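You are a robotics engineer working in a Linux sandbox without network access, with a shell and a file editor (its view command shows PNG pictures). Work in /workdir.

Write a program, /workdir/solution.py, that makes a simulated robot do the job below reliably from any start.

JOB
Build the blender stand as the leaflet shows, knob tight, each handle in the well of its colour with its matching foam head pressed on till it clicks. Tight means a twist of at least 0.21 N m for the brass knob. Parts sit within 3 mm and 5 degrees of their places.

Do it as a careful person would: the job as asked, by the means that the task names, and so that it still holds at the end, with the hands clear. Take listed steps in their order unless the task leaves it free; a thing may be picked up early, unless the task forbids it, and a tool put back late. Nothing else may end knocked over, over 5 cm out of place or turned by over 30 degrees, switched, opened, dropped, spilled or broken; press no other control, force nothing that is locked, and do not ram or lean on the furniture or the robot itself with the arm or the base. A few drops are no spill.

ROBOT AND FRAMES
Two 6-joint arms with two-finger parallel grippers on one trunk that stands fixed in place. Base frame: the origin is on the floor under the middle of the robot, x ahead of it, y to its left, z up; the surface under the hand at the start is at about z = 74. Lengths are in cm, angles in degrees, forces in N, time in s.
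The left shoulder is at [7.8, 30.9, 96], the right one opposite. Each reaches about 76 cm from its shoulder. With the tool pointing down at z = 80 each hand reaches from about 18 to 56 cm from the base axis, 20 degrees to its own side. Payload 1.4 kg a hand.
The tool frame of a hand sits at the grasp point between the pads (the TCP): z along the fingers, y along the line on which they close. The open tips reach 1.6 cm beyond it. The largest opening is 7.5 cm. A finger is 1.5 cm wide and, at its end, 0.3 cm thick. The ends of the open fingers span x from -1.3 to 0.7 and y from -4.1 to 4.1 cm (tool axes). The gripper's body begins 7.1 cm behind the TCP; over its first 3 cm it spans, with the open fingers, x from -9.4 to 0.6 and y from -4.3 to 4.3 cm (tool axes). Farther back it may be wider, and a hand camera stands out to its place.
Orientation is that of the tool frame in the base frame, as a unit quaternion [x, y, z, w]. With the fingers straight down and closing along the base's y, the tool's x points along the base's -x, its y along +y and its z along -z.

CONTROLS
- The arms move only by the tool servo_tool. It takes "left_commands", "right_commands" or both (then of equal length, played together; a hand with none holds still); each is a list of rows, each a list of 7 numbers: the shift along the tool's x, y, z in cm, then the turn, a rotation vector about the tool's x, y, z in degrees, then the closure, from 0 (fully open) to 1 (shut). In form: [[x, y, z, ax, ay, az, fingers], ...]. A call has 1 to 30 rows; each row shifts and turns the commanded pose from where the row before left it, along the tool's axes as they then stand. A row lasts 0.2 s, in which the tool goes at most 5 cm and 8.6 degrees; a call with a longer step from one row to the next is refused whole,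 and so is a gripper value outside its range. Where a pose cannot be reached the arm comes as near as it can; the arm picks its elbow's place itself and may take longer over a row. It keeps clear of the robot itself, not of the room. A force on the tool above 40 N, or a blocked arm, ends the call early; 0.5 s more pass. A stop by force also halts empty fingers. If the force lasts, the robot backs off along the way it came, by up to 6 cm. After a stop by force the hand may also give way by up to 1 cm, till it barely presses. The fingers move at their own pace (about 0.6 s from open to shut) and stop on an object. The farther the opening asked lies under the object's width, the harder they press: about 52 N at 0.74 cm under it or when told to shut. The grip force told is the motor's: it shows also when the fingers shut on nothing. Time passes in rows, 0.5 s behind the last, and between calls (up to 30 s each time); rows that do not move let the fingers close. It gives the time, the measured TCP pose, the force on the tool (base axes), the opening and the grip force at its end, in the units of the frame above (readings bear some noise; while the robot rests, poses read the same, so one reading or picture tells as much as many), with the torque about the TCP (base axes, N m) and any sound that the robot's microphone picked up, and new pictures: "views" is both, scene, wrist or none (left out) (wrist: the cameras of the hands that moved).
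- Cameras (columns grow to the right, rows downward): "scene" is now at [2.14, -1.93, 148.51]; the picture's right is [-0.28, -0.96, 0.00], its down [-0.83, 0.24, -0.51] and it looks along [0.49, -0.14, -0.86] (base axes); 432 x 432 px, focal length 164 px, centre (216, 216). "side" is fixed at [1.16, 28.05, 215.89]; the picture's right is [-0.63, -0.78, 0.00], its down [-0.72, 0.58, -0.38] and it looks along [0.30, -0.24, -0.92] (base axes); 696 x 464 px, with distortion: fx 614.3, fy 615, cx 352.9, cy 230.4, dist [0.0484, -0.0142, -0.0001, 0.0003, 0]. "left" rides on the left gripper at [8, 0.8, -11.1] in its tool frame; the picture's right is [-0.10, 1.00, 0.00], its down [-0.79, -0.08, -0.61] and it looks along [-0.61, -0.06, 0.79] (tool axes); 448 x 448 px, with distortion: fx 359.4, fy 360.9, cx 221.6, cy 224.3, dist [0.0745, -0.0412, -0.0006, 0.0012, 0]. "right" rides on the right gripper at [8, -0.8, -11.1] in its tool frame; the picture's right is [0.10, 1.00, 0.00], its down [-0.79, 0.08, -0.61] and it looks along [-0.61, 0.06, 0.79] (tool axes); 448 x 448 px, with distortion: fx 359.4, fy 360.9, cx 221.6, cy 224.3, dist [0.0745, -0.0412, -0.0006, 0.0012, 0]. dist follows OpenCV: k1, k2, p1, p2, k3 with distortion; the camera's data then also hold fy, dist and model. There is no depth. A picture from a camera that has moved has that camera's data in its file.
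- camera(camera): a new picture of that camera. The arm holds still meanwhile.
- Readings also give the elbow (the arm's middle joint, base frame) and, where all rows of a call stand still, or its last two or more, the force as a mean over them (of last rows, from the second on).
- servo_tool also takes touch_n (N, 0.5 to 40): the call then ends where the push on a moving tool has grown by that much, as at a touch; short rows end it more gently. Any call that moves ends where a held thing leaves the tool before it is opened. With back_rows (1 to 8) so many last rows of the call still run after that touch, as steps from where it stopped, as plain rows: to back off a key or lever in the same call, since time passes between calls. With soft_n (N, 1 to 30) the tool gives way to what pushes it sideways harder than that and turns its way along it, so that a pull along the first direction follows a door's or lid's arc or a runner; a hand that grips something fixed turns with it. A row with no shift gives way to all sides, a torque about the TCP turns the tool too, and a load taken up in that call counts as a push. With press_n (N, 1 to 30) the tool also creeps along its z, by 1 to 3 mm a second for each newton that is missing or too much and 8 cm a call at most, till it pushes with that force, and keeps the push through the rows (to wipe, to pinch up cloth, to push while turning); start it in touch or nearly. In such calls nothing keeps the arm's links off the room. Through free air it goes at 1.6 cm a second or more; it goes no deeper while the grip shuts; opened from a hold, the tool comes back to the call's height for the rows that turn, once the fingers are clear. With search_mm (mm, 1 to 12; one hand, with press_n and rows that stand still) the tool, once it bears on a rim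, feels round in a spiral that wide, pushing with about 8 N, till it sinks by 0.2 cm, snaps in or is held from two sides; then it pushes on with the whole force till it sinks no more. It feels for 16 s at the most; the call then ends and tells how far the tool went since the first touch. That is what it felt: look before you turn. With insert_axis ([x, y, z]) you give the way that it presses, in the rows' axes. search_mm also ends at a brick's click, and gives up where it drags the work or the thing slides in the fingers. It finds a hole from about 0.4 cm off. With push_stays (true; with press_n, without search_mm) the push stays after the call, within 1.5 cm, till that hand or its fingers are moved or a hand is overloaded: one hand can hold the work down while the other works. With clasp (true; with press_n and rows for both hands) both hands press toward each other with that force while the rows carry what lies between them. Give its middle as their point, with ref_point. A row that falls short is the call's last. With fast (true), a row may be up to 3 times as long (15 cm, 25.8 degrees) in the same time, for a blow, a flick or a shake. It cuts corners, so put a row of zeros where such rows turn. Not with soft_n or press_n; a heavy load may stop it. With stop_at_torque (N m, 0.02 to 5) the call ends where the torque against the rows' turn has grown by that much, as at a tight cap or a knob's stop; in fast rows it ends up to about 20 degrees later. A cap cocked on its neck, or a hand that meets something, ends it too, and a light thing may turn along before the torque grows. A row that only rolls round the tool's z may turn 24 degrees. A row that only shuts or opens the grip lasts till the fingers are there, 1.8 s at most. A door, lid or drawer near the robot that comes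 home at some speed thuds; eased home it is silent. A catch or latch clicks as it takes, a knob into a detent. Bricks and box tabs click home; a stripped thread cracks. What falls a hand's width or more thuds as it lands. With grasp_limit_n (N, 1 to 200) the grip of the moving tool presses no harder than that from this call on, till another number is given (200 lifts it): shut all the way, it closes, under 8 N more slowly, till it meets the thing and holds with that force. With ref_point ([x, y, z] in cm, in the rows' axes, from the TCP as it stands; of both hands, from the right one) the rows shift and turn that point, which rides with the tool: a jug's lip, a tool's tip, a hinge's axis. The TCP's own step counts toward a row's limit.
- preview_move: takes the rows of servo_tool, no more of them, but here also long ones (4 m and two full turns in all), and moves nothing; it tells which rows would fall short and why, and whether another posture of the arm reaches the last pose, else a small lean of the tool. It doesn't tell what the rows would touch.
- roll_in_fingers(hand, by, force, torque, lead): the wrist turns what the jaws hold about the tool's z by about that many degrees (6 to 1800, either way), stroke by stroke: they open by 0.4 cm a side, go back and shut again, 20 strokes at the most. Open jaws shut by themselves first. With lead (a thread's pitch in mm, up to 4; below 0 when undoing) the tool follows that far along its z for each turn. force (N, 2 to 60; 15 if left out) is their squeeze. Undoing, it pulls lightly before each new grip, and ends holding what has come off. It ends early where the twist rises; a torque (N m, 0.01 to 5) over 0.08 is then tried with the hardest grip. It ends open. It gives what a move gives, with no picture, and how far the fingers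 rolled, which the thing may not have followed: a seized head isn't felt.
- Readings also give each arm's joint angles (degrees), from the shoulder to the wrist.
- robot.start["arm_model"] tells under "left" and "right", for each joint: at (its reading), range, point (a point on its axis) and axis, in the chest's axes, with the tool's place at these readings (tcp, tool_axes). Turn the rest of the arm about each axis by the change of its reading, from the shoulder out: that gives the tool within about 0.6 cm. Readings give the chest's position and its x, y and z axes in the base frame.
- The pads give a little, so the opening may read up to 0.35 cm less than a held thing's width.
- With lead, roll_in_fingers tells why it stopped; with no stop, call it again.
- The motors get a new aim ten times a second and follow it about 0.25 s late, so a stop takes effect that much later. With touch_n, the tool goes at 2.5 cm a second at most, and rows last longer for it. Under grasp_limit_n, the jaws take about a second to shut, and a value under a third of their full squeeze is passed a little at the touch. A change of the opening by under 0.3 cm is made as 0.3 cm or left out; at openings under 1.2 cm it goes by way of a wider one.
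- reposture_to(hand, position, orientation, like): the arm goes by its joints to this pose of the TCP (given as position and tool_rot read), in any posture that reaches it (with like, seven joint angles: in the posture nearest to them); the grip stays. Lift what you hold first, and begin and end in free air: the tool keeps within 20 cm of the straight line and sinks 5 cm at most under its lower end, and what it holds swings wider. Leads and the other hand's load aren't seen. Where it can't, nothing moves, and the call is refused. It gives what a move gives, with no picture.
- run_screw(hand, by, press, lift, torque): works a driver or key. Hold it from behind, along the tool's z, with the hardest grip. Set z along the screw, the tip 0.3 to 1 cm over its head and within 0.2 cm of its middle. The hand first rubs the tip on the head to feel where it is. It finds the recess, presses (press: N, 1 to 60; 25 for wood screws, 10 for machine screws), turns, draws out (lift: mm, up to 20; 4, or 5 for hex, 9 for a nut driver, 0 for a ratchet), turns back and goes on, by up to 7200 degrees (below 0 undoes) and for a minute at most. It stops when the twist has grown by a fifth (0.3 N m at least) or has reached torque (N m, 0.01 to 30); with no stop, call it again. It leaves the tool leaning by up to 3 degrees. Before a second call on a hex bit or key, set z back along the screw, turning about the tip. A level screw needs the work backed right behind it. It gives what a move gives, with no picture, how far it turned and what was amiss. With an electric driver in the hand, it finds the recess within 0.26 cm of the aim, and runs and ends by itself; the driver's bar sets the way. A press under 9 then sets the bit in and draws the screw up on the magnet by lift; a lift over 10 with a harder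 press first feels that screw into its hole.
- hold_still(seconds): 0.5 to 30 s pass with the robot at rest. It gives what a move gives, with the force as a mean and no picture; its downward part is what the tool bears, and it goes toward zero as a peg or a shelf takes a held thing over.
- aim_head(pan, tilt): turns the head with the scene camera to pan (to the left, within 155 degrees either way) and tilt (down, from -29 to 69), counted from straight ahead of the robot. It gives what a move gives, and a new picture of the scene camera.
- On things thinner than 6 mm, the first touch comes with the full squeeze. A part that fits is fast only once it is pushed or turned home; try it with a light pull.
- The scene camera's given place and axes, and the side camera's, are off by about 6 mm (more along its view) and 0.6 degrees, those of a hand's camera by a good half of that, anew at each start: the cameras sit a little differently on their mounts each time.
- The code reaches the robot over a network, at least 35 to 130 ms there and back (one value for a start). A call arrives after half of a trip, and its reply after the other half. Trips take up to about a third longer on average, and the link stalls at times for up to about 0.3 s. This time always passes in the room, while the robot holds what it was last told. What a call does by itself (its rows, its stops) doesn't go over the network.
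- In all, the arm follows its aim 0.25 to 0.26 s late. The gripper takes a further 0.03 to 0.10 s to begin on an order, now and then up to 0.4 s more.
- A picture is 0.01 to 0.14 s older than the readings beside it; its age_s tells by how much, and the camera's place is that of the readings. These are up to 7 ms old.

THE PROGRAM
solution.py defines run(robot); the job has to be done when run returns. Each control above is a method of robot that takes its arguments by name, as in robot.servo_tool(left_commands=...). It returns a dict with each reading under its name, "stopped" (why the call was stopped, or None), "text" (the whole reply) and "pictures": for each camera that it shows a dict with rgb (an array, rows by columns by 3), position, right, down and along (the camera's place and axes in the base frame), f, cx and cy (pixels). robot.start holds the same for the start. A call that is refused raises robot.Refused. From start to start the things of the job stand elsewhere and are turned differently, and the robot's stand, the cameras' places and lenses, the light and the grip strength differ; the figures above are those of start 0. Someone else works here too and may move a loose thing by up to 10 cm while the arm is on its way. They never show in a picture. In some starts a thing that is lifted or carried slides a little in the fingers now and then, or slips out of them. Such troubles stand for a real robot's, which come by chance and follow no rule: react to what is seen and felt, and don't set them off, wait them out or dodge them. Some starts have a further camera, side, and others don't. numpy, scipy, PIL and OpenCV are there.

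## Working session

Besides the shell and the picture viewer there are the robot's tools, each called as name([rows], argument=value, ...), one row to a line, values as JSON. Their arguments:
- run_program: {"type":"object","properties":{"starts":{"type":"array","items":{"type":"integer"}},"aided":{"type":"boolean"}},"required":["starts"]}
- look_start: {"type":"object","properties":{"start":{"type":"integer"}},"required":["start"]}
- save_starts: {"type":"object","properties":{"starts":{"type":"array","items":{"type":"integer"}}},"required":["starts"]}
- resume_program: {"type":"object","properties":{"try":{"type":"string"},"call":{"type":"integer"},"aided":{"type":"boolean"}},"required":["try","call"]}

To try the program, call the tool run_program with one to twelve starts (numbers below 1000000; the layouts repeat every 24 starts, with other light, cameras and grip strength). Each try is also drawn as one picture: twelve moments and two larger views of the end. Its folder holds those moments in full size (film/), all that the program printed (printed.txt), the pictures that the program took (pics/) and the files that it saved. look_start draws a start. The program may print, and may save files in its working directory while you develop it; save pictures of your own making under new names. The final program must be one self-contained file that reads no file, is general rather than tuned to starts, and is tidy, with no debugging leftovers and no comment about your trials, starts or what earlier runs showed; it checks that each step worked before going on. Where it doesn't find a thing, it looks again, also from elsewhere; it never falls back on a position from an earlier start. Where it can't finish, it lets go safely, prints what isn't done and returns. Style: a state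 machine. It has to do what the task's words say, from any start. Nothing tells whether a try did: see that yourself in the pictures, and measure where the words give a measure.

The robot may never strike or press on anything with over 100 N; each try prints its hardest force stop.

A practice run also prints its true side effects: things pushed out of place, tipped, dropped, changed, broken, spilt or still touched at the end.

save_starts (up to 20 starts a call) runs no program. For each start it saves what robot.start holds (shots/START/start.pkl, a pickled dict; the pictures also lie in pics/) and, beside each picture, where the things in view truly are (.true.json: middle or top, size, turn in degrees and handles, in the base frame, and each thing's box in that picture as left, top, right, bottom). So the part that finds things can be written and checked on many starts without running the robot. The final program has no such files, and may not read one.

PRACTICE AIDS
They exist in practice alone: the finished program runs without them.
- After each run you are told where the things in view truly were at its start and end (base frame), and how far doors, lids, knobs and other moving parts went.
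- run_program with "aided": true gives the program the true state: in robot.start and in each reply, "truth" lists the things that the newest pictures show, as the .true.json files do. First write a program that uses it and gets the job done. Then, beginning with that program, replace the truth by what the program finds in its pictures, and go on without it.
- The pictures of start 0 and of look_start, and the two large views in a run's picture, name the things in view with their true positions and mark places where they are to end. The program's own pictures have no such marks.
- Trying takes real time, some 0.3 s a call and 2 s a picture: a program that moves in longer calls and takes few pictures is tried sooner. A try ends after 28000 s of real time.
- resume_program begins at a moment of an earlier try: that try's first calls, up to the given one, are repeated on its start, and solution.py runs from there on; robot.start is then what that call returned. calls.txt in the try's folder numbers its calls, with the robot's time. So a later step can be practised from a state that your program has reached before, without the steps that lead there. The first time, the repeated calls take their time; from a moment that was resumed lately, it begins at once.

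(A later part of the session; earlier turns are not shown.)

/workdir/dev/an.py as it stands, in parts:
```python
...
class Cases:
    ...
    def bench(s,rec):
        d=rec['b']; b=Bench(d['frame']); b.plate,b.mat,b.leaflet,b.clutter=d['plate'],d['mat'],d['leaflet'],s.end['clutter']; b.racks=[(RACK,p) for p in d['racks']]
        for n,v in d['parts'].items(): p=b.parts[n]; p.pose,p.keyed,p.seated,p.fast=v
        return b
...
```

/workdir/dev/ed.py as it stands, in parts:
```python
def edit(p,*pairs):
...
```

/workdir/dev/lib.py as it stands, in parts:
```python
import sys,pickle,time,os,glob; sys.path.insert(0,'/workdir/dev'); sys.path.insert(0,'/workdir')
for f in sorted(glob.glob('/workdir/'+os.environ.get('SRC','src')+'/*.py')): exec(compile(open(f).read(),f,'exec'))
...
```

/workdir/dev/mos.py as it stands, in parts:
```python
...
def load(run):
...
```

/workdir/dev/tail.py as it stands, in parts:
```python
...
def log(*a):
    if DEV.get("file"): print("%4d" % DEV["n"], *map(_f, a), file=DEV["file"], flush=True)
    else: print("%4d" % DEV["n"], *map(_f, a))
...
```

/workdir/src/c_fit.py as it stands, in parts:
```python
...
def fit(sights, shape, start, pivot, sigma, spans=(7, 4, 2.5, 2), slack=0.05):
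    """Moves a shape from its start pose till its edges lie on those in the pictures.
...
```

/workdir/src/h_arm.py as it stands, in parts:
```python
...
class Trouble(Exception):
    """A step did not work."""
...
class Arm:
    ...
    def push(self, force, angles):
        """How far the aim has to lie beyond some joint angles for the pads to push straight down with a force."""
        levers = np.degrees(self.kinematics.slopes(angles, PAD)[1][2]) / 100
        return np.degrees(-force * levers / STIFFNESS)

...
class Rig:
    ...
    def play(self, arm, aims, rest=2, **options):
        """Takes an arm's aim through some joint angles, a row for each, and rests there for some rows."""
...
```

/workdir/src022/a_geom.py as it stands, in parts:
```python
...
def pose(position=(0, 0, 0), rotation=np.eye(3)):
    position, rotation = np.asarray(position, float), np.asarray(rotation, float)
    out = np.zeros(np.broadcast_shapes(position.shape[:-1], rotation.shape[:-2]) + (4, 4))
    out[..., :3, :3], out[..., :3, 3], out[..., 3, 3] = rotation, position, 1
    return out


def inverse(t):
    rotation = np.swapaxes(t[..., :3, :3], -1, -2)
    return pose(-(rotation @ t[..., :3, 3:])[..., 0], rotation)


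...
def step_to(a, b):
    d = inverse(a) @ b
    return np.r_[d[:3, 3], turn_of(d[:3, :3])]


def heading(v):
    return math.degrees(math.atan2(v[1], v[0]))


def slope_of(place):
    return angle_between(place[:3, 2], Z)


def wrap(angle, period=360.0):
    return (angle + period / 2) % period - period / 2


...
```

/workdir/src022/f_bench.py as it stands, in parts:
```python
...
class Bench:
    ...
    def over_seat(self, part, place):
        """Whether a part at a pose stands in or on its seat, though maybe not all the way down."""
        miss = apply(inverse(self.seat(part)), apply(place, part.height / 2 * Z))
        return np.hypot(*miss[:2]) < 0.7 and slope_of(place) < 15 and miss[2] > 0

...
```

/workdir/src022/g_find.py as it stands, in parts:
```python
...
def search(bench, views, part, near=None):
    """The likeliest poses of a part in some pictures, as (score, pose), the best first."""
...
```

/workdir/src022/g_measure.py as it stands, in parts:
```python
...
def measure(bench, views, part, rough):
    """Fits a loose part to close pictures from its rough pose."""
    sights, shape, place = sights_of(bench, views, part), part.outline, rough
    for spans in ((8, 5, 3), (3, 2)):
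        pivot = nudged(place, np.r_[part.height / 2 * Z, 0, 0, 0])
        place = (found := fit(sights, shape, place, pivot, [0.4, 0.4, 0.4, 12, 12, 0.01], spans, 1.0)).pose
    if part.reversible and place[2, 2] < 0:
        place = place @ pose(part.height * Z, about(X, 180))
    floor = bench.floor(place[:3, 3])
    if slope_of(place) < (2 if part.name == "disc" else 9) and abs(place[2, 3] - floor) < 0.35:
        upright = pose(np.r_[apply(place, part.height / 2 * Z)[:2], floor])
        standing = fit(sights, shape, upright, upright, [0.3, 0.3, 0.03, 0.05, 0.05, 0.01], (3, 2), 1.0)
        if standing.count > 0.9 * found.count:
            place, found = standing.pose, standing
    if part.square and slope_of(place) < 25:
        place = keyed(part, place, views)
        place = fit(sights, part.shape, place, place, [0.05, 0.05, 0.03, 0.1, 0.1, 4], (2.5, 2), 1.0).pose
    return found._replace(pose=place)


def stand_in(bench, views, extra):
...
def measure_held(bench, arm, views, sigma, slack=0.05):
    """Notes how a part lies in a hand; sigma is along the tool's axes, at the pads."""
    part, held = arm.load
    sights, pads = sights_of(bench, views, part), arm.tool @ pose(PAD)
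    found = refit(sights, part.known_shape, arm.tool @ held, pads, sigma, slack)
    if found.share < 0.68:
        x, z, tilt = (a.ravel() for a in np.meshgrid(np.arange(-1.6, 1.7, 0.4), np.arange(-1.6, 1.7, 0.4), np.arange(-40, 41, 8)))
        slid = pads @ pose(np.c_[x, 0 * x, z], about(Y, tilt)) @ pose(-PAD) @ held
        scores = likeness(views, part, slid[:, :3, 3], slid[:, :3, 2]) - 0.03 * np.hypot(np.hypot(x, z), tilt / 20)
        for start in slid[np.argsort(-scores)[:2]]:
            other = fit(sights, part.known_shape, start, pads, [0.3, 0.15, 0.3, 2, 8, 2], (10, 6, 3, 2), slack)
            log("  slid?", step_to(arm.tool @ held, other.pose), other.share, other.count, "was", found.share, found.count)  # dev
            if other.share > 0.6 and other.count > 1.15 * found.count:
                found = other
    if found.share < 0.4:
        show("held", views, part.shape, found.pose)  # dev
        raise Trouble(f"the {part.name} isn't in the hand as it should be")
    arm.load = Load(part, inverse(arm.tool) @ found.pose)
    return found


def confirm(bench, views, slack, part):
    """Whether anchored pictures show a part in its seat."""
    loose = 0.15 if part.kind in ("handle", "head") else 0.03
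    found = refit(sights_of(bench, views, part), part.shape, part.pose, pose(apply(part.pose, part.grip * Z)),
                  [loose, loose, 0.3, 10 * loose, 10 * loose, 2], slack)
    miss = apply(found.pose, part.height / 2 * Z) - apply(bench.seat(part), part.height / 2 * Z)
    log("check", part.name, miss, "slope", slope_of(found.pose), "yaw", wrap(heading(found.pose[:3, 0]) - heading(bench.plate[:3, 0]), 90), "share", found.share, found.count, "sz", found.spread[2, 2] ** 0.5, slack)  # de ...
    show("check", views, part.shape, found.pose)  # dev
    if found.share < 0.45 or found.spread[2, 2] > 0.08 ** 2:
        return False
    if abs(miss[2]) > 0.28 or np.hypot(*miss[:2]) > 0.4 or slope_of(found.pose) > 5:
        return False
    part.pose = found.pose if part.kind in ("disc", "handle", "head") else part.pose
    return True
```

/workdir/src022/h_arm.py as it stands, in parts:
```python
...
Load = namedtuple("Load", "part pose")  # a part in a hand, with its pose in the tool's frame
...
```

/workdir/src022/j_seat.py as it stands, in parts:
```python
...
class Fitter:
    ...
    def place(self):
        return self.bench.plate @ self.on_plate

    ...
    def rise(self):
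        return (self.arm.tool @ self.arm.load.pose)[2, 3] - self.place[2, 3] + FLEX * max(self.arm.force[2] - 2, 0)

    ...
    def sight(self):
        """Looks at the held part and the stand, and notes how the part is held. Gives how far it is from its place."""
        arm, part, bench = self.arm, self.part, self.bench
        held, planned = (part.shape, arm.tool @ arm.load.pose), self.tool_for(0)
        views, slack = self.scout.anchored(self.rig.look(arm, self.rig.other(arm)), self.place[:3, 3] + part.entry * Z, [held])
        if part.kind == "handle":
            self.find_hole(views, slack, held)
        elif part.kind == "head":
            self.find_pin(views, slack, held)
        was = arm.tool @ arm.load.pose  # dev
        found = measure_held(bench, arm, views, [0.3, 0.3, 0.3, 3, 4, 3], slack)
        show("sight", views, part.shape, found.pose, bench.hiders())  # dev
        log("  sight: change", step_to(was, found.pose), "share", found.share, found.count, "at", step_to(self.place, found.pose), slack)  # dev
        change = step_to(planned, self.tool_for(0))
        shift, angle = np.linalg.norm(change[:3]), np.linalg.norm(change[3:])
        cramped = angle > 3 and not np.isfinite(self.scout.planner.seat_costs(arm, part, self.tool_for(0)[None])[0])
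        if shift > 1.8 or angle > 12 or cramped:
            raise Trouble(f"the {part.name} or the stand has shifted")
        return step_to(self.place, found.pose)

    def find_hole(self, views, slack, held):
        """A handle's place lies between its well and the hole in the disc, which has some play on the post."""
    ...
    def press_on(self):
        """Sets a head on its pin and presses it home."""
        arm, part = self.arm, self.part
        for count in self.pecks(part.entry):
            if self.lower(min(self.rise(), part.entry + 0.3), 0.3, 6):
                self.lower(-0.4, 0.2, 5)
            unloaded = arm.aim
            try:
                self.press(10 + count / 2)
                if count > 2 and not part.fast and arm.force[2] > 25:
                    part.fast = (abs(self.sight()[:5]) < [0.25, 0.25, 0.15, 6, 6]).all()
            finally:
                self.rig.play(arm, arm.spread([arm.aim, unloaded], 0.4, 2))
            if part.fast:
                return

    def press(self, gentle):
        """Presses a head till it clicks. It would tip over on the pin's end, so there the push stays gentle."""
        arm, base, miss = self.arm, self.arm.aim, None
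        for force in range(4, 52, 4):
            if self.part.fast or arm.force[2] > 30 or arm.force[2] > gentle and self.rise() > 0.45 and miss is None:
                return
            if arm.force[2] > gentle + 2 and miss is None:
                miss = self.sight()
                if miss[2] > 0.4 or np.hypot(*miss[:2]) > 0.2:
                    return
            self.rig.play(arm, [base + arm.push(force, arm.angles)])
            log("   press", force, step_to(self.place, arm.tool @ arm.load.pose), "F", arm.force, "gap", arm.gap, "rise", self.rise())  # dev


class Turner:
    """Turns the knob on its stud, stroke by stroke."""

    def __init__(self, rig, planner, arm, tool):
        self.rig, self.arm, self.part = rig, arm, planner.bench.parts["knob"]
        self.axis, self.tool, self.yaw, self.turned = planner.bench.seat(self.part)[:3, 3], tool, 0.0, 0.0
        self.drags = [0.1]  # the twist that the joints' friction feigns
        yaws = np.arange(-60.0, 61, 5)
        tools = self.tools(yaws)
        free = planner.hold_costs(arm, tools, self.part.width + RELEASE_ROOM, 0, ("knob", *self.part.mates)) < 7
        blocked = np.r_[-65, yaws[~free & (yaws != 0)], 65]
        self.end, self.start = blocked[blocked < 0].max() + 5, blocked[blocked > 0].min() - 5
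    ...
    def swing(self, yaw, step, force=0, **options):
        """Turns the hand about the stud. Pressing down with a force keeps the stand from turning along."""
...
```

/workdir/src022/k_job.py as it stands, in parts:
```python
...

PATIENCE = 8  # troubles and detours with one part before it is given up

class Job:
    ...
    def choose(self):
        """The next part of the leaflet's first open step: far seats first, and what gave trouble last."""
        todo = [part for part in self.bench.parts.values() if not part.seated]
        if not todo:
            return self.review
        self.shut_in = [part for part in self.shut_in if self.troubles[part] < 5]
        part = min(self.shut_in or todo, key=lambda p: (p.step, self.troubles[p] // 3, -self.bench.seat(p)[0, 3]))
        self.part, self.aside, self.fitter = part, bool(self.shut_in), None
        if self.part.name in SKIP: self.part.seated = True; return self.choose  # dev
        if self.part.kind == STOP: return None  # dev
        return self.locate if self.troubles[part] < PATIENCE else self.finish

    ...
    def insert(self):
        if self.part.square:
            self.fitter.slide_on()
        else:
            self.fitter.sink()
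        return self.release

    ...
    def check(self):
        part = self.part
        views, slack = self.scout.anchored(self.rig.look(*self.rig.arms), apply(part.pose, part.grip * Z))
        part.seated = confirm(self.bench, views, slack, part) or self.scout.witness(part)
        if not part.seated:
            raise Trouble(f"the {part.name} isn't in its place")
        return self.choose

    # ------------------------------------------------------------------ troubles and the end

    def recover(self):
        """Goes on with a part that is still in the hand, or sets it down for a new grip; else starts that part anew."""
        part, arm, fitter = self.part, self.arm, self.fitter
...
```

```bash
cd /workdir && cat src/i_plan.py; cat dev/an2.py; cat dev/an.py; cat dev/ed.py
```

```text
# ---------------------------------------------------------------------------------------------- planning

TRAVEL_HEIGHT = 85.5  # above everything that stands loose on the table
SIGHT_ANGLE = 19.0  # from the tool's axis to the middle of what its camera sees past the fingers
GRID_STEP = 5
GRID = np.arange(-180.0, 180.0, GRID_STEP)
GRIPS = pose(rotation=attitude(GRID[None], GRID[:, None])) @ pose(-PAD)  # by tilt and yaw, about the pads' point
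PICK_ROOM, RELEASE_ROOM, PICK_RISE = 1.8, 0.9, 5.0
RAKE = 4.5  # how far a part that is out of reach is drawn nearer
DETOUR = 6.0  # the cost of setting a part down and taking it anew
# pose is the part's; grip and aligned lie in its frame: the tool's pose, and its own once the fingers have shut
Pick = namedtuple("Pick", "cost arm pose grip aligned opening")


def excess(value, scale):
    return (np.maximum(value, 0) / scale) ** 2


def hidden(hiders, point, eyes, grow=0.3):
    """From which of some places a point is hidden."""
    return np.any([shape.hides(place, point, eyes, grow) for shape, place in hiders] + [np.zeros(len(eyes), bool)], 0)


class Planner:
    """Chooses grips, viewpoints and ways that keep clear of what is on the table."""

    def __init__(self, rig, bench):
        self.rig, self.bench = rig, bench

    def room(self, arm, angles, skip=()):
        """The room that an arm has at each of some joint angles, and the height of its lowest point."""
        other = self.rig.other(arm)
        centres, radii = arm.body(angles)
        room = np.minimum(self.bench.clearance(centres, radii, skip), arm.own_room(angles, arm.balls()))
        for theirs, sizes in map(other.body, [other.angles, *other.claims]):
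            apart = cdist(centres.reshape(-1, 3), theirs).reshape(len(centres), len(radii), -1) - radii[:, None] - sizes
            apart -= np.where((radii[:, None] == LINK) & (sizes == LINK), 4, 1.5)
            room = np.minimum(room, apart.min((1, 2)))
        return room, (centres[..., 2] - radii).min(1)

    def exits(self, arm, tool):
        """Straight ways from a pose up into free air, each with its cost."""
        home, out = -arm.outward(tool[:3, 3]), []
        least = min(1.0, arm.kinematics.solve(tool)[1] - 0.3)
        for rise, back in itertools.product((0, 3, 6, 9, 13, 17), (0, 4, 10)):
            angles, margin = arm.line(tool, shifted(tool, rise * Z + back * home))
            if margin > min(least, -0.6):
                room, lowest = self.room(arm, angles)
                if room.min() > min(room[0] - 0.2, 1.0) and room[-1] > 1.2:
                    cost = rise + 1.5 * back + 4 * max(TRAVEL_HEIGHT - lowest[-1], 0) + 15 * (margin < least)
                    out.append((cost, angles, lowest[-1]))
        return out

    def departures(self, arm):
        """The same from where an arm is. If it is hemmed in, it goes straight up as far as it can."""
        lines = [arm.line(arm.tool, shifted(arm.tool, rise * Z)) for rise in (12, 9, 6, 3, 1)]
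        angles = max(lines, key=lambda line: min(line[1], -0.6))[0]
        return self.exits(arm, arm.tool) or [(0, angles, self.room(arm, angles)[1][-1])]

    def route(self, arm, goal):
        """Three stretches of joint angles to a pose: up, across and down."""
        pairs = sorted(itertools.product(self.departures(arm), self.exits(arm, goal)),
                       key=lambda pair: pair[0][0] + pair[1][0])
        high = arm.kinematics.solve(pose([34, 18 * SIDE[arm.hand], 102], attitude(-15 * SIDE[arm.hand], 25)))[0]
        for via in ([], [high]):
            for (_, up, first), (_, down, last) in pairs[:10] + pairs[10::6]:
                across = arm.spread([up[-1], *via, down[-1]], 1.5, 4)
                room, lowest = self.room(arm, across)
                if room.min() > min(room[0] - 0.1, 1.2) and lowest.min() > min(first, last, TRAVEL_HEIGHT) - 0.7:
                    return up, across, down[::-1]
        raise Trouble(f"no free way for the {arm.hand} arm")

    def viewpoints(self, arm, point, distance, slope, yaw_cost=lambda yaws: 0, hiders=(), also=()):
        """Tool poses from which an arm's camera sees a point, the best first, each with its cost.

        The slope is that of the line of sight from straight down. Points named by also had better be unhidden too.
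        """
        yaws, slopes, distances = (a.ravel() for a in np.meshgrid(
            np.arange(-150.0, 151, 7.5), np.arange(0.0, 81, 5), distance + np.array([-3, 0, 3, 6, 10, 15, 22])))
        rotations = attitude(yaws, slopes - SIGHT_ANGLE)
        reach = arm.mount[:3, 3] + distances[:, None] * (about(Y, -SIGHT_ANGLE) @ Z)
        tools = pose(point - (rotations @ reach[..., None])[..., 0], rotations)
        angles, margins = arm.kinematics.solve(tools)
        costs = (((slopes - slope) / 12) ** 2 + ((distances - distance) / 5) ** 2 + yaw_cost(yaws)
                 + excess(12 - margins, 8) + (angles[:, 4] / 70) ** 2 + (angles[:, 5] / 90) ** 2)
        order = np.flatnonzero(margins > 3)
        order, out = order[np.argsort(costs[order])], []
        for first in range(0, len(order), 120):
            batch = order[first:first + 120]
            room, lowest = self.room(arm, angles[batch])
            eyes = (tools[batch] @ arm.mount)[:, :3, 3]
            extra = 10 * hidden(hiders, point, eyes) + sum(2 * hidden(hiders, spot, eyes) for spot in also)
            out += [(cost, tools[i]) for i, cost, ok in
                    zip(batch, costs[batch] + extra, (room > 2.2) & (lowest > TRAVEL_HEIGHT - 3)) if ok]
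            if out and min(cost for cost, _ in out) < costs[batch[-1]]:
                break
        return sorted(out, key=lambda option: option[0])

    def hold_costs(self, arm, tools, opening, rise, skip):
        """What it costs to come down by rise into each of some tool poses; infinite where it can't be done."""
        angles, margins = arm.kinematics.solve(tools)
        margins = np.minimum(margins, arm.kinematics.solve(shifted(tools, rise * Z))[1])
        costs, ok = np.full(margins.shape, np.inf), (margins > 1) & (tools[..., 2, 2] < 0.05)
        if ok.any():
            balls = hand_balls(opening)
            room = self.bench.clearance(apply(tools[ok], balls[:, :3]), balls[:, 3], skip)
            room = np.minimum(room, arm.own_room(angles[ok], balls) - 1)
            tilts = np.degrees(np.arccos(-tools[ok][:, 2, 2].clip(-1, 1)))
            costs[ok] = np.where(room > 0, excess(0.9 - room, 0.35) + excess(14 - margins[ok], 7)
                                 + excess(abs(tilts - 22) - 8, 25) + (angles[ok][:, 4] / 45) ** 2
                                 + (angles[ok][:, 5] / 75) ** 2, np.inf)
        return costs

    def pick_costs(self, arm, part, tools, opening):
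        """The same for tool poses that take a part, which the hand's camera had better see before."""
        skip = (part.name, *part.mates) if self.bench.over_seat(part, part.pose) else (part.name,)
        costs = self.hold_costs(arm, tools, opening, PICK_RISE, skip)
        ok = costs < 4 * DETOUR
        if ok.any():
            eyes = (tools[ok] @ arm.mount)[:, :3, 3] + PICK_RISE * Z
            costs[ok] += 2.5 * hidden(self.bench.hiders((*skip, "post")), apply(part.pose, part.grip * Z), eyes, 0.5)
        return costs

    def seat_costs(self, arm, part, tools):
        """The same for tool poses that hold a part in its seat, whose mouth the hand's camera had better see."""
        drops, skip = part.drop(tools[..., 2, 2]), (part.name, *part.mates)
        costs = excess(drops, 1.5) + self.hold_costs(arm, shifted(tools, drops[..., None] * Z), part.width + RELEASE_ROOM,
                                                     part.entry + 1, skip)
        ok = costs < 3 * DETOUR
        if part.kind in ("handle", "head") and ok.any():
            mouth, eyes = self.bench.seat(part)[:3, 3] + part.entry * Z, (tools[ok] @ arm.mount)[:, :3, 3] + part.entry * Z
            near = [(other.shape, other.pose) for other in self.bench.parts.values()
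                    if other.seated and other.name not in (*skip, "disc", "spacer")]
            slopes, tilts = np.degrees(np.arccos([unit(eyes - mouth)[:, 2], -tools[ok][:, 2, 2].clip(-1, 1)]))
            costs[ok] += 1.5 * hidden(near, mouth, eyes, 0.6)
            costs[ok] += (excess(50 - slopes, 8) + excess(tilts - 42, 5)) * (part.kind == "head")
        return costs

    def seat_table(self, arm, part):
        """The cost of seating a part for each grip on it."""
        table = self.seat_costs(arm, part, self.bench.seat(part) @ pose(part.grip * Z) @ GRIPS)
        if part.square:
            return np.tile(table.reshape(len(GRID), 4, -1).min(1), 4)
        return table.min(1, keepdims=True) + 0 * GRID

    def free_spots(self, part):
        """Some free places on the mat in easy reach."""
        points = self.bench.level(MAT_TOP + 0.5)[::3, ::3].reshape(-1, 3)
        points = points[self.bench.within_mat(points) > part.radius + 1.5]
        rooms = self.bench.clearance(points[:, None], np.zeros(1), (part.name,), False)
        spots = []
        for middle in ([33, 0], [33, 17], [33, -17]):
            costs = np.linalg.norm(points[:, :2] - middle, axis=1) + 3 * np.maximum(part.radius + 5 - rooms, 0)
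            for _ in range(3):
                for spot in spots:
                    costs[np.linalg.norm(points - spot, axis=1) < 4.5] = np.inf
                costs[rooms < part.radius + 1] = np.inf
                if np.isfinite(costs.min()):
                    spots.append(points[costs.argmin()])
        return [np.r_[spot[:2], MAT_TOP] for spot in spots]

    def detours(self, part):
        """For each arm the ways to set a part down, as (spot, slope of its axis, costs by grip tilt and yaw)."""
        arms, out = self.rig.arms, {arm: [] for arm in self.rig.arms}
        onward = {arm: self.seat_table(arm, part).min(1) for arm in arms}
        spots = self.free_spots(part)
        standing, lying = (DETOUR + 4, DETOUR + 1) if part.kind == "handle" else (DETOUR, 2 * DETOUR)

        def tables(spot, height):
            return {arm: self.hold_costs(arm, pose(spot + height * Z) @ GRIPS, part.width + PICK_ROOM, PICK_RISE,
                                         (part.name,)) for arm in arms}

        def sloped(table, slope):
            return np.roll(table, slope // GRID_STEP, 0)

        for spot in spots:
            table = tables(spot, part.grip)
            after = standing + min((table[arm].min(1) + onward[arm]).min() for arm in arms)
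            for arm, lean in itertools.product(arms, range(-part.lean, part.lean + 1, GRID_STEP)):
                out[arm].append((spot, lean, sloped(table[arm], lean) + after + (lean / 10) ** 2))
        if part.name == "disc":
            return out
        onward = {arm: np.min([onward[arm]] + [costs.min(1) for _, _, costs in out[arm]], 0) for arm in arms}
        for spot in spots[::2]:
            table = tables(spot, part.radius)
            after = lying + np.min([np.roll((sloped(table[arm], slope) + onward[arm][:, None]).min(0), half)
                                    for arm in arms for slope, half in ((90, 0), (-90, len(GRID) // 2))], 0)
            for arm, slope in itertools.product(arms, (80, 90, 100, -80, -90, -100)):
                out[arm].append((spot, slope, sloped(table[arm], slope) + np.roll(after, (slope < 0) * len(GRID) // 2)
                                 + (abs(slope) != 90)))
        return out

    def takes(self, part):
        """The ways to take a part, each with tables of grips and costs. Shutting fingers turn a lying tube their way."""
        skews = (0, -20, 20, -40, 40) if part.reversible and slope_of(part.pose) > 60 else (0,)
        for arm, stance, skew in itertools.product(self.rig.arms, part.stances(), skews):
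            aligned = inverse(stance) @ pose(part.middle, about(Z, skew)) @ pose(-part.middle) @ stance
            grips = aligned @ pose(part.grip * Z) @ GRIPS
            opening = abs(about(Z, skew)[0, :2]) @ [part.width, part.height] + PICK_ROOM
            costs = self.pick_costs(arm, part, stance @ grips, opening) + abs(skew) / 5
            yield Pick(costs, arm, stance, grips, aligned, opening)

    def pick(self, part, aside=False):
        """The best way to take a part, or None: so that it can be seated at once, or else set down for a better grip."""
        takes = list(self.takes(part))

        def best(onward):
            totals, take = min(((take.cost + onward[take.arm], take) for take in takes), key=lambda pair: pair[0].min())
            return take._replace(cost=totals.min(), grip=take.grip.reshape(-1, 4, 4)[totals.argmin()])

        choice = best({arm: self.seat_table(arm, part) if part.keyed and not aside else np.inf for arm in self.rig.arms})
        if choice.cost > DETOUR + 3:
            onward = {arm: np.min([np.full(len(GRID), np.inf)] + [table.min(1) for _, _, table in ways], 0)[:, None]
                      for arm, ways in self.detours(part).items()}
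            choice = min(choice, best(onward), key=lambda option: option.cost)
        return choice if np.isfinite(choice.cost) else None

    def rake(self, part):
        """The best way to lay the side of a finger on a part, its tip well behind the top, and draw it nearer, or None."""
        options, top = [], np.r_[part.middle[:2], part.pose[2, 3] + part.depth(-part.pose[:3, 2])]
        for arm in self.rig.arms:
            outward = arm.outward(top)
            yaws, tilts, rolls, beyond = (a.ravel() for a in np.meshgrid(
                heading(outward) + np.arange(-30, 31, 10), np.arange(30, 71, 2.5), (-90, 90), (1.0, 1.3, 1.6)))
            tips = top + beyond[:, None] * (about(Z, yaws) @ X)
            tools = pose(tips, attitude(yaws, tilts) @ about(Z, rolls)) @ pose(-FINGERTIP)
            costs = 10 * (1.6 - beyond) + sum(
                self.hold_costs(arm, shifted(tools, -back * outward - 0.5 * Z), 0, PICK_RISE, (part.name,))
                for back in (0, RAKE / 2, RAKE))
            options.append(Pick(costs.min(), arm, part.pose, inverse(part.pose) @ tools[costs.argmin()], pose(), 0))
        choice = min(options, key=lambda option: option.cost)
        return choice if np.isfinite(choice.cost) else None

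    def pick_if(self, part, changes):
        """The best way to take a part if some others had other poses."""
        poses = {other: other.pose for other in changes}
        try:
            for other, place in changes.items():
                other.pose = place
            return self.pick(part)
        finally:
            for other, place in poses.items():
                other.pose = place

    def blocker(self, part):
        """The loose part that has to be moved before another can be taken, or None."""
        options = []
        for other in self.bench.parts.values():
            if other is not part and other.pose is not None and not other.seated:
                freed = np.linalg.norm(other.middle - part.middle) < 16 and self.pick_if(part, {other: None})
                taken = freed and self.pick(other, True)
                if taken:
                    options.append((freed.cost + taken.cost, other))
        return min(options, key=lambda option: option[0])[1] if options else None

    def shut_in(self, part):
        """Whether the growing stand will be so much in the way of a part that it is better moved now."""
        if part.pose is None or self.bench.local(part.middle)[0] < 0:
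            return False
        others = [other for other in self.bench.parts.values() if other is not part]
        stand = {other: self.bench.seat(other) for other in others if other.step <= part.step}
        later = self.pick_if(part, stand)
        if later and later.cost < DETOUR + 3:
            return False
        now = self.pick(part, True)
        if now is None:
            return later is None and self.pick_if(part, {**dict.fromkeys(others), **stand}) is None
        return later is None or later.cost > now.cost + 3

    def put(self, arm, aside=False):
        """Where to take the part in a hand: its pose there, and whether that is its seat."""
        part, held = arm.load
        places = self.bench.seat(part) @ pose(rotation=about(Z, GRID[::90 // GRID_STEP] if part.square else GRID))
        costs = self.seat_costs(arm, part, places @ inverse(held))
        best = costs.min() if part.keyed and not aside else np.inf, places[costs.argmin()], True
        if best[0] > DETOUR + 2:
            tilt = math.degrees(math.atan2(-held[0, 2], -held[2, 2]))
            row = round((tilt + 180) / GRID_STEP) % len(GRID)
            spin = about(Z, -heading(held[1, :3]) + 90)
            for spot, slope, table in self.detours(part)[arm]:
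                if table[row].min() < best[0]:
                    rotation = about(Z, GRID[table[row].argmin()]) @ about(Y, slope) @ spin
                    foot = spot - rotation[:, 2] * [1, 1, 0] * part.grip + part.depth(rotation[:, 2]) * Z
                    best = table[row].min(), pose(foot, rotation), False
        if not np.isfinite(best[0]):
            raise Trouble(f"no way to put the {part.name} down")
        return best[1:]
"""an2.py RUN...: the belief at each inspect / hover / heft look -> an/RUN.l.pkl"""
from an import *
def record2(run):
    out=[]; oldlook=Rig.look; oldins=Scout.inspect; cur=[None]
    def base(kind):
        j=DEV['job']; b=belief(j.bench); b['clutter']=None
        return dict(kind=kind,n=DEV['n'],b=b,views=[],part=j.part.name if j.part else None)
    def look(s,*arms):
        vs=oldlook(s,*arms); who=sys._getframe(1).f_code.co_name; j=DEV['job']
        srcs=[((DEV['n'],a.hand,a.tool,a.gap,s.other(a).tool,s.other(a).gap),v.pose.copy(),v.gain) for a,v in zip(arms,vs)]
        if who in ('approach','heft'):
            r=base(who); r['views']=srcs; r['load']=arms[0].load.pose if arms[0].load else None; out.append(r)
        elif cur[0] is not None: cur[0]['views']+=srcs
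        return vs
    def inspect(s,part,rough):
        r=cur[0]=base('inspect'); r['part']=part.name; r['rough']=rough
        try: r['result']=oldins(s,part,rough)
        finally: cur[0]=None
        r['n']=DEV['n']; out.append(r); return r['result']
    Rig.look=look; Scout.inspect=inspect
    job=replay('/workdir/runs/'+run,10**9,10**9,quiet=True)
    Rig.look=oldlook; Scout.inspect=oldins
    pickle.dump((out,belief(job.bench),[(a.offsets,a.mount,a.gain) for a in job.rig.arms]),open('/workdir/an/%s.l.pkl'%run,'wb')); print(run,len(out),DEV['n'],flush=True)
class Looks(Cases):
    def __init__(s,run):
        s.run=run; s.recs,s.end,s.cal=pickle.load(open('/workdir/an/%s.l.pkl'%run,'rb')); s.R=Replay('/workdir/runs/'+run)
if __name__=='__main__':
    for run in sys.argv[1:]: record2(run)
"""an.py RUN: records the belief at each anchored() call -> /workdir/an/RUN.pkl ; load(run) gives the cases"""
from replay import *
import lib
G=vars(lib)
def belief(b): return dict(frame=b.frame,plate=b.plate,mat=b.mat,leaflet=b.leaflet,racks=[p for _,p in b.racks],clutter=b.clutter,parts={n:(p.pose,p.keyed,p.seated,p.fast) for n,p in b.parts.items()})
def record(run):
    out=[]; old=Scout.anchored; oldlook=Rig.look
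    def look(s,*arms):
        vs=oldlook(s,*arms)
        for a,v in zip(arms,vs): v.src=(DEV['n'],a.hand,a.tool,a.gap,s.other(a).tool,s.other(a).gap)
        return vs
    Rig.look=look
    def anchored(s,views,point,hiders=()):
        j=DEV['job']; b=belief(s.bench); b['clutter']=None
        rec=dict(n=DEV['n'],b=b,views=[(v.src,v.pose.copy(),v.gain) for v in views],point=point,part=j.part.name,held=[p for _,p in hiders],
                 arm=j.arm.hand if j.arm else None,caller=sys._getframe(1).f_code.co_name,place=j.fitter.place if j.fitter else None)
        r=old(s,views,point,hiders); rec['after']=[v.pose.copy() for v in views]; rec['slack']=list(r[1]); rec['plate']=s.bench.plate; out.append(rec); return r
    Scout.anchored=anchored
    job=replay('/workdir/runs/'+run,10**9,10**9,quiet=True)
    os.makedirs('/workdir/an',exist_ok=True); pickle.dump((out,belief(job.bench),[(a.offsets,a.mount,a.gain) for a in job.rig.arms]),open('/workdir/an/%s.pkl'%run,'wb')); print(run,len(out),DEV['n'])
class Cases:
    def __init__(s,run):
        s.run=run; s.recs,s.end,s.cal=pickle.load(open('/workdir/an/%s.pkl'%run,'rb')); s.R=Replay('/workdir/runs/'+run)
    def bench(s,rec):
        d=rec['b']; b=Bench(d['frame']); b.plate,b.mat,b.leaflet,b.clutter=d['plate'],d['mat'],d['leaflet'],s.end['clutter']; b.racks=[(RACK,p) for p in d['racks']]
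        for n,v in d['parts'].items(): p=b.parts[n]; p.pose,p.keyed,p.seated,p.fast=v
        return b
    def views(s,rec):
        out=[]
        for (n,hand,tool,gap,otool,ogap),T,gain in rec['views']:
            v=View(s.R.get(n)['pictures'][hand],gain); v.pose=T.copy(); v.hand=hand; v.tool=tool
            v.hands=hand_shapes(tool,gap,False)+hand_shapes(otool,ogap,True); v.cover(v.hands); out.append(v)
        return out
    def at(s,n): return [r for r in s.recs if r['n']==n][0]
if __name__=='__main__':
    for run in sys.argv[1:]: record(run)
def edit(p,*pairs):
    p='/workdir/src/'+p; s=open(p).read()
    for a,b in zip(pairs[::2],pairs[1::2]):
        if isinstance(a,tuple):
            assert s.count(a[0])==1,(p,s.count(a[0]),a); i=s.index(a[0]); j=s.index(a[1],i+1) if a[1] else len(s); s=s[:i]+b+s[j:]
        else:
            assert s.count(a)==1,(p,s.count(a),a); s=s.replace(a,b)
    open(p,'w').write(s)
```

```bash
cd /workdir && python3 - <<'EOF'
import sys; sys.path.insert(0,'/workdir/dev')
from ed import edit
edit('j_seat.py',
'''and notes how the part is held. Gives how far it is from its place."""''','''and notes how the part is held. Gives the part's fit."""''',
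'[0.3, 0.3, 0.3, 3, 4, 3], slack)','[0.3, 0.3, 0.3, 1.5, 3, 1.5], slack)',
'''        return step_to(self.place, found.pose)

    def find_hole''','''        return found

    def find_hole''',
'''                    part.fast = (abs(self.sight()[:5]) < [0.25, 0.25, 0.15, 6, 6]).all()
''','''                    seen = self.sight().pose
                    part.fast = (abs(step_to(self.place, seen)[:5]) < [0.25, 0.25, 0.15, 6, 6]).all()
''',
('    def press(self, gentle):','class Turner'),
'''    def press(self, gentle):
        """Presses a head till it clicks. It would tip over on the pin's end, so there the push stays gentle."""
        arm, base, checked = self.arm, self.arm.aim, False
        for force in range(4, 52, 4):
            if self.part.fast or arm.force[2] > 30 or arm.force[2] > gentle and self.rise() > 0.45 and not checked:
                return
            if arm.force[2] > gentle + 2 and not checked:
                checked = True
                if self.looks_off():
                    return
            self.rig.play(arm, [base + arm.push(force, arm.angles)])
            log("   press", force, step_to(self.place, arm.tool @ arm.load.pose), "F", arm.force, "gap", arm.gap, "rise", self.rise())  # dev

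    def looks_off(self):
        """Whether a head under a push is seen to bear on the end of its pin. If the pictures don't tell, its height does."""
        felt = self.rise()
        try:
            found = self.sight()
        except Trouble:
            return felt > 0.2
        miss = step_to(self.place, found.pose)
        return miss[2] > 0.4 or np.hypot(*miss[:2]) > 0.2 if found.count > 20 else felt > 0.2


''')
edit('g_measure.py',
'''    arm.load = Load(part, inverse(arm.tool) @ found.pose)
    return found
''','''    if not (part.square and part.keyed):  # its spin can't be seen
        was = (arm.tool @ held)[:3, :3]
        found = found._replace(pose=pose(found.pose[:3, 3], swing(was[:, 2], found.pose[:3, 2]) @ was))
    arm.load = Load(part, inverse(arm.tool) @ found.pose)
    return found
''')
EOF
grep -n "check" runs/022_*/log.txt | grep "check [a-z]" | awk '{print $0}' | grep -v "^.*-- check" | python3 -c "
import sys,re
import numpy as np
from collections import defaultdict
D=defaultdict(list)
for l in sys.stdin:
    m=re.search(r'runs/022_start(\d+).*check (.*?) \[(.*?)\] slope (\S+) yaw (\S+) share (\S+) (\d+) sz (\S+)',l)
    if not m: print(l); continue
    kind=m.group(2).split()[-1]; v=[float(x) for x in m.group(3).replace(',',' ').split()]
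    D[kind].append((int(m.group(1)),np.hypot(*v[:2]),v[2],float(m.group(4)),float(m.group(5)),float(m.group(6)),int(m.group(7)),float(m.group(8))))
np.set_printoptions(precision=2,suppress=True,linewidth=200)
for k,v in D.items():
    v=np.array(v); print(k,len(v)); print(np.percentile(v[:,1:],[0,5,50,95,100],axis=0))
    print(v[(v[:,1]>0.3)|(abs(v[:,2])>0.2)|(v[:,3]>3.5)|(v[:,5]<0.5)])
"
```

```text
spacer 16
[[ 0.   -0.01  0.   -0.43  0.    0.    0.02]
 [ 0.   -0.    0.   -0.41  0.    0.    0.03]
 [ 0.01  0.01  0.01 -0.05  1.   14.5   0.04]
 [ 0.03  0.06  0.04  0.08  1.   26.    0.3 ]
 [ 0.04  0.08  0.06  0.12  1.   26.    0.3 ]]
[[77.   0.   0.   0.   0.   0.   0.   0.3]
 [78.   0.   0.   0.   0.   0.   0.   0.3]
 [79.   0.   0.   0.   0.   0.   0.   0.3]
 [80.   0.   0.   0.   0.   0.   0.   0.3]]
disc 12
[[  0.01  -0.05   0.09  -2.75   0.84 158.     0.01]
 [  0.01   0.01   0.09  -1.51   0.85 159.65   0.01]
 [  0.04   0.08   0.23  -0.09   0.9  176.     0.01]
 [  0.07   0.11   0.44   0.44   0.96 205.9    0.01]
 [  0.08   0.11   0.47   0.62   0.97 207.     0.01]]
[]
sleeve 12
[[  0.02  -0.01   0.03  -1.34   0.9   88.     0.01]
 [  0.02   0.02   0.04  -0.74   0.91  89.1    0.01]
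 [  0.03   0.07   0.13   0.07   0.96 102.5    0.01]
 [  0.11   0.09   0.26   0.74   0.98 116.95   0.01]
 [  0.16   0.1    0.31   1.02   0.99 123.     0.02]]
[]
knob 12
[[  0.01  -0.05   0.03 -30.24   0.72  74.     0.01]
 [  0.02  -0.01   0.04 -29.9    0.73  74.55   0.01]
 [  0.04   0.07   0.1   -2.86   0.8   82.5    0.02]
 [  0.06   0.09   0.38  34.59   0.82  87.35   0.02]
 [  0.06   0.09   0.42  39.82   0.83  89.     0.03]]
[]
handle 131
[[  0.    -0.32   0.11 -44.8    0.32  10.     0.01]
 [  0.02  -0.16   0.24 -39.89   0.64  19.     0.01]
 [  0.08  -0.07   0.76 -19.58   0.85  87.     0.01]
 [  0.35   0.36   3.2   34.92   0.94 104.5    0.08]
 [  0.66   0.57   5.34  44.8    1.   116.     0.1 ]]
[[ 80.     0.29   0.26   1.43 -39.89   0.49  17.     0.08]
 [ 80.     0.3    0.25   1.53 -39.89   0.46  17.     0.08]
 [ 80.     0.28   0.28   1.7  -39.94   0.56  20.     0.08]
 [ 80.     0.37   0.57   1.   -39.72   0.45  18.     0.08]
 [ 81.     0.34  -0.14   0.46  -0.44   0.75  77.     0.02]
 [ 85.     0.31  -0.09   3.25 -35.03   0.84  85.     0.02]
 [ 85.     0.24   0.46   5.12   4.48   0.83  94.     0.01]
 [ 85.     0.21   0.48   1.61   5.06   0.9   38.     0.07]
 [ 85.     0.24   0.51   2.57   4.7    0.75  15.     0.07]
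 [ 85.     0.62  -0.11   2.6   -0.39   0.79  73.     0.02]
 [ 85.     0.39  -0.32   0.73  -0.43   0.88  35.     0.07]
 [ 85.     0.66  -0.07   1.4   -0.32   0.71  10.     0.09]
 [ 85.     0.41  -0.09   2.57  15.17   0.83  85.     0.02]
 [ 85.     0.34  -0.19   0.64  14.99   0.87  34.     0.07]
 [ 85.     0.42  -0.1    4.95 -35.24   0.8   90.     0.01]
 [ 85.     0.34  -0.24   0.43 -35.12   0.91  40.     0.07]
 [ 85.     0.27  -0.21   0.9  -19.66   0.88  29.     0.08]
 [ 85.     0.36  -0.2    1.02 -19.7    0.94  32.     0.08]
 [ 85.     0.34   0.01   3.48   0.31   1.    16.     0.1 ]
 [ 85.     0.35  -0.06   3.21   0.35   1.    29.     0.1 ]
 [ 90.     0.13  -0.25   0.69 -29.89   0.91  30.     0.08]
 [ 92.     0.2    0.52   3.25  -9.75   0.78  91.     0.01]
 [ 92.     0.18   0.53   0.52  -9.91   0.78  31.     0.07]
 [ 92.     0.2    0.45   2.85 -10.16   0.96  24.     0.08]
 [ 95.     0.11   0.21   5.34  39.98   0.37  48.     0.02]
 [ 95.     0.28   0.25   3.11  40.15   0.44  24.     0.08]
 [ 95.     0.05   0.12   0.2   40.     0.32  12.     0.08]]
head 178
[[  0.    -0.12   0.17 -44.87   0.65  36.     0.01]
 [  0.02  -0.09   0.38 -35.51   0.72  75.4    0.01]
 [  0.08  -0.02   1.39   4.79   0.86 116.     0.01]
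 [  0.28   0.08   2.85  39.81   0.93 204.15   0.02]
 [  0.67   0.14   4.45  44.94   0.97 213.     0.08]]
[[ 80.     0.37  -0.06   1.39  20.36   0.88  96.     0.01]
 [ 81.     0.44   0.     1.2   10.76   0.69 100.     0.01]
 [ 81.     0.07  -0.01   4.45  34.33   0.9  158.     0.02]
 [ 85.     0.67   0.02   0.68  20.02   0.82 115.     0.02]
 [ 85.     0.63   0.04   1.72  20.05   0.87  52.     0.07]
 [ 85.     0.58   0.07   1.16  20.19   0.95  58.     0.07]
 [ 93.     0.46  -0.04   1.18 -30.23   0.85 120.     0.02]
 [ 93.     0.5   -0.02   0.98 -29.9    0.97  36.     0.08]
 [ 93.     0.46  -0.01   0.84 -30.02   0.92  56.     0.07]
 [ 93.     0.32  -0.08   1.28   1.67   0.83 122.     0.01]
 [ 95.     0.05  -0.03   3.78   9.6    0.7   99.     0.01]]
```

```bash
cd /workdir && python3 - <<'EOF'
import sys; sys.path.insert(0,'/workdir/dev')
from ed import edit
edit('g_measure.py',
'''    if abs(miss[2]) > 0.28 or np.hypot(*miss[:2]) > 0.4 or slope_of(found.pose) > 5:
''','''    if abs(miss[2]) > 0.28 or np.hypot(*miss[:2]) > 0.3 + 3 * loose or slope_of(found.pose) > 6:
''')
edit('f_bench.py','np.hypot(*miss[:2]) < 0.7 and','np.hypot(*miss[:2]) < 0.9 and')
edit('k_job.py',
'PATIENCE = 8 ','PATIENCE = 11 ',
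'far seats first, and what gave trouble last."""','far seats first, and what gave much trouble last."""',
'self.troubles[p] // 3,','self.troubles[p] > 5,',
'''            raise Trouble(f"the {part.name} isn't in its place")
        return self.choose
''','''            raise Trouble(f"the {part.name} isn't in its place")
        twist = wrap(heading(part.pose[:3, 0]) - heading(self.bench.plate[:3, 0]), 90)
        if part.kind == "disc" and abs(twist) > 1.1 + 0.2 * self.troubles[part]:
            part.seated = False
            raise Trouble("the holes of the disc aren't right over the wells")
        return self.choose
''')
EOF
cat /tmp/an3.txt | tail; cat dev/t49.py; cat dev/lib.py | head -60; cat dev/tail.py | head -90
```

```text
Trouble: the orange handle isn't in its place.
The stand is built.
022_start95 67 1287
Trouble: the teal handle or the stand has shifted.
Trouble: the teal handle or the stand has shifted.
Trouble: the teal handle or the stand has shifted.
The stand is built.
022_start90 94 1624
"""t49.py RUN n...: held part and stand, zoomed"""
from an import *
C=Cases(sys.argv[1]); ims=[]
for n in map(int,sys.argv[2:]):
    r=C.at(n); b=C.bench(r); V=C.views(r); b.move_stand(r['plate']); part=b.parts[r['part']]
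    for v,T in zip(V,r['after']):
        print('  ',v.hand,'anchor step',step_to(v.pose,T)); v.pose=T
    held=(part.shape,r['held'][0]); slack=r['slack']
    tool=V[0].tool; pads=tool@pose(PAD)
    f=refit(sights_of(b,V,part),part.shape,r['held'][0],pads,[0.3,0.3,0.3,3,4,3],slack)
    R=about(Z,-heading(r['place'][:3,3]-[6,30*SIDE[r['arm']],0]))
    print(n,'foot - place (ahead,left,up)',R@(f.pose[:3,3]-r['place'][:3,3]),'axis',R@f.pose[:3,2]*57,'sd',np.sqrt(np.diag(f.spread)),f.share,f.count)
    stand=stand_in(b,V,[held])[1]
    for v in V:
        im=overlay(v,part.shape,f.pose,[(stand,b.plate)],half=4.0,size=560); cv2.putText(im,'%d %s'%(n,v.hand),(3,14),0,.5,(0,0,255),2); ims.append(im)
mont(ims,2 if len(ims)<5 else 4,'/workdir/v/show.png')
import sys,pickle,time,os,glob; sys.path.insert(0,'/workdir/dev'); sys.path.insert(0,'/workdir')
for f in sorted(glob.glob('/workdir/'+os.environ.get('SRC','src')+'/*.py')): exec(compile(open(f).read(),f,'exec'))
from mont import mont
from truth import truth,PL
np.set_printoptions(precision=2,suppress=True,linewidth=170)
def rd(r,h): return pose(r[h+'_position'],Rotation.from_quat(r[h+'_tool_rot']).as_matrix())
SKIP,STOP,LAX=(),None,True

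exec(compile(open('/workdir/dev/tail.py').read(),'tail.py','exec'))
def fat(d):
    v=View(d); v.hands=[([FINGERS[1],FINGERS[-1],RAIL,BACK_OF_HAND][k],p) for k,p in d['hands']]; v.cover(v.hands); return v


import pickle, os, re, time, traceback
np.set_printoptions(precision=2, suppress=True, linewidth=200)
DEV = {"n": 0, "t0": time.process_time(), "show": None}
def _f(a):
    if isinstance(a, (float, np.floating)): return "%.2f" % a
    if isinstance(a, (list, tuple)): return "[" + " ".join(_f(x) for x in a) + "]"
    if isinstance(a, np.ndarray): return "[" + " ".join(_f(float(x)) for x in a.ravel()) + "]"
    return str(a)
def log(*a):
    if DEV.get("file"): print("%4d" % DEV["n"], *map(_f, a), file=DEV["file"], flush=True)
    else: print("%4d" % DEV["n"], *map(_f, a))
def show(tag, views, shape, place, others=()):
    if DEV["show"]: DEV["show"](tag, views, shape, place, others)
class Recorder:
    def __init__(s, robot):
        s.robot, s.start, s.Refused, s.log = robot, robot.start, robot.Refused, []
        s.keep("start", {}, robot.start)
    def keep(s, name, kw, r):
        r = dict(r); r["pictures"] = {c: {k: v for k, v in p.items() if k != "rgb"} for c, p in (r.get("pictures") or {}).items()}
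        s.log.append((name, kw, r))
    def __getattr__(s, name):
        def call(**kw):
            r = getattr(s.robot, name)(**kw); DEV["n"] += 1; s.keep(name, kw, r)
            extra = [l for l in r["text"].split("\n") if not re.match(r"(t:|left|right|chest|head pan|stops so far)", l)]
            if extra or r["stopped"]: log("   TEXT", r["stopped"], extra)
            return r
        return call
def run(robot):
    rec = Recorder(robot); DEV["file"] = open("log.txt", "w")
    import builtins; globals()["print"] = lambda *a, **k: builtins.print(*a, **k) if k else log("PRINT", *a)
    try:
        job = Job(rec); DEV["job"] = job; job.run()
    except Exception:
        log("CRASH", traceback.format_exc()); builtins.print("CRASH")
    finally:
        log("cpu", time.process_time() - DEV["t0"], "sim", rec.log[-1][2]["t"])
        pickle.dump(rec.log, open("log.pkl", "wb"))
```

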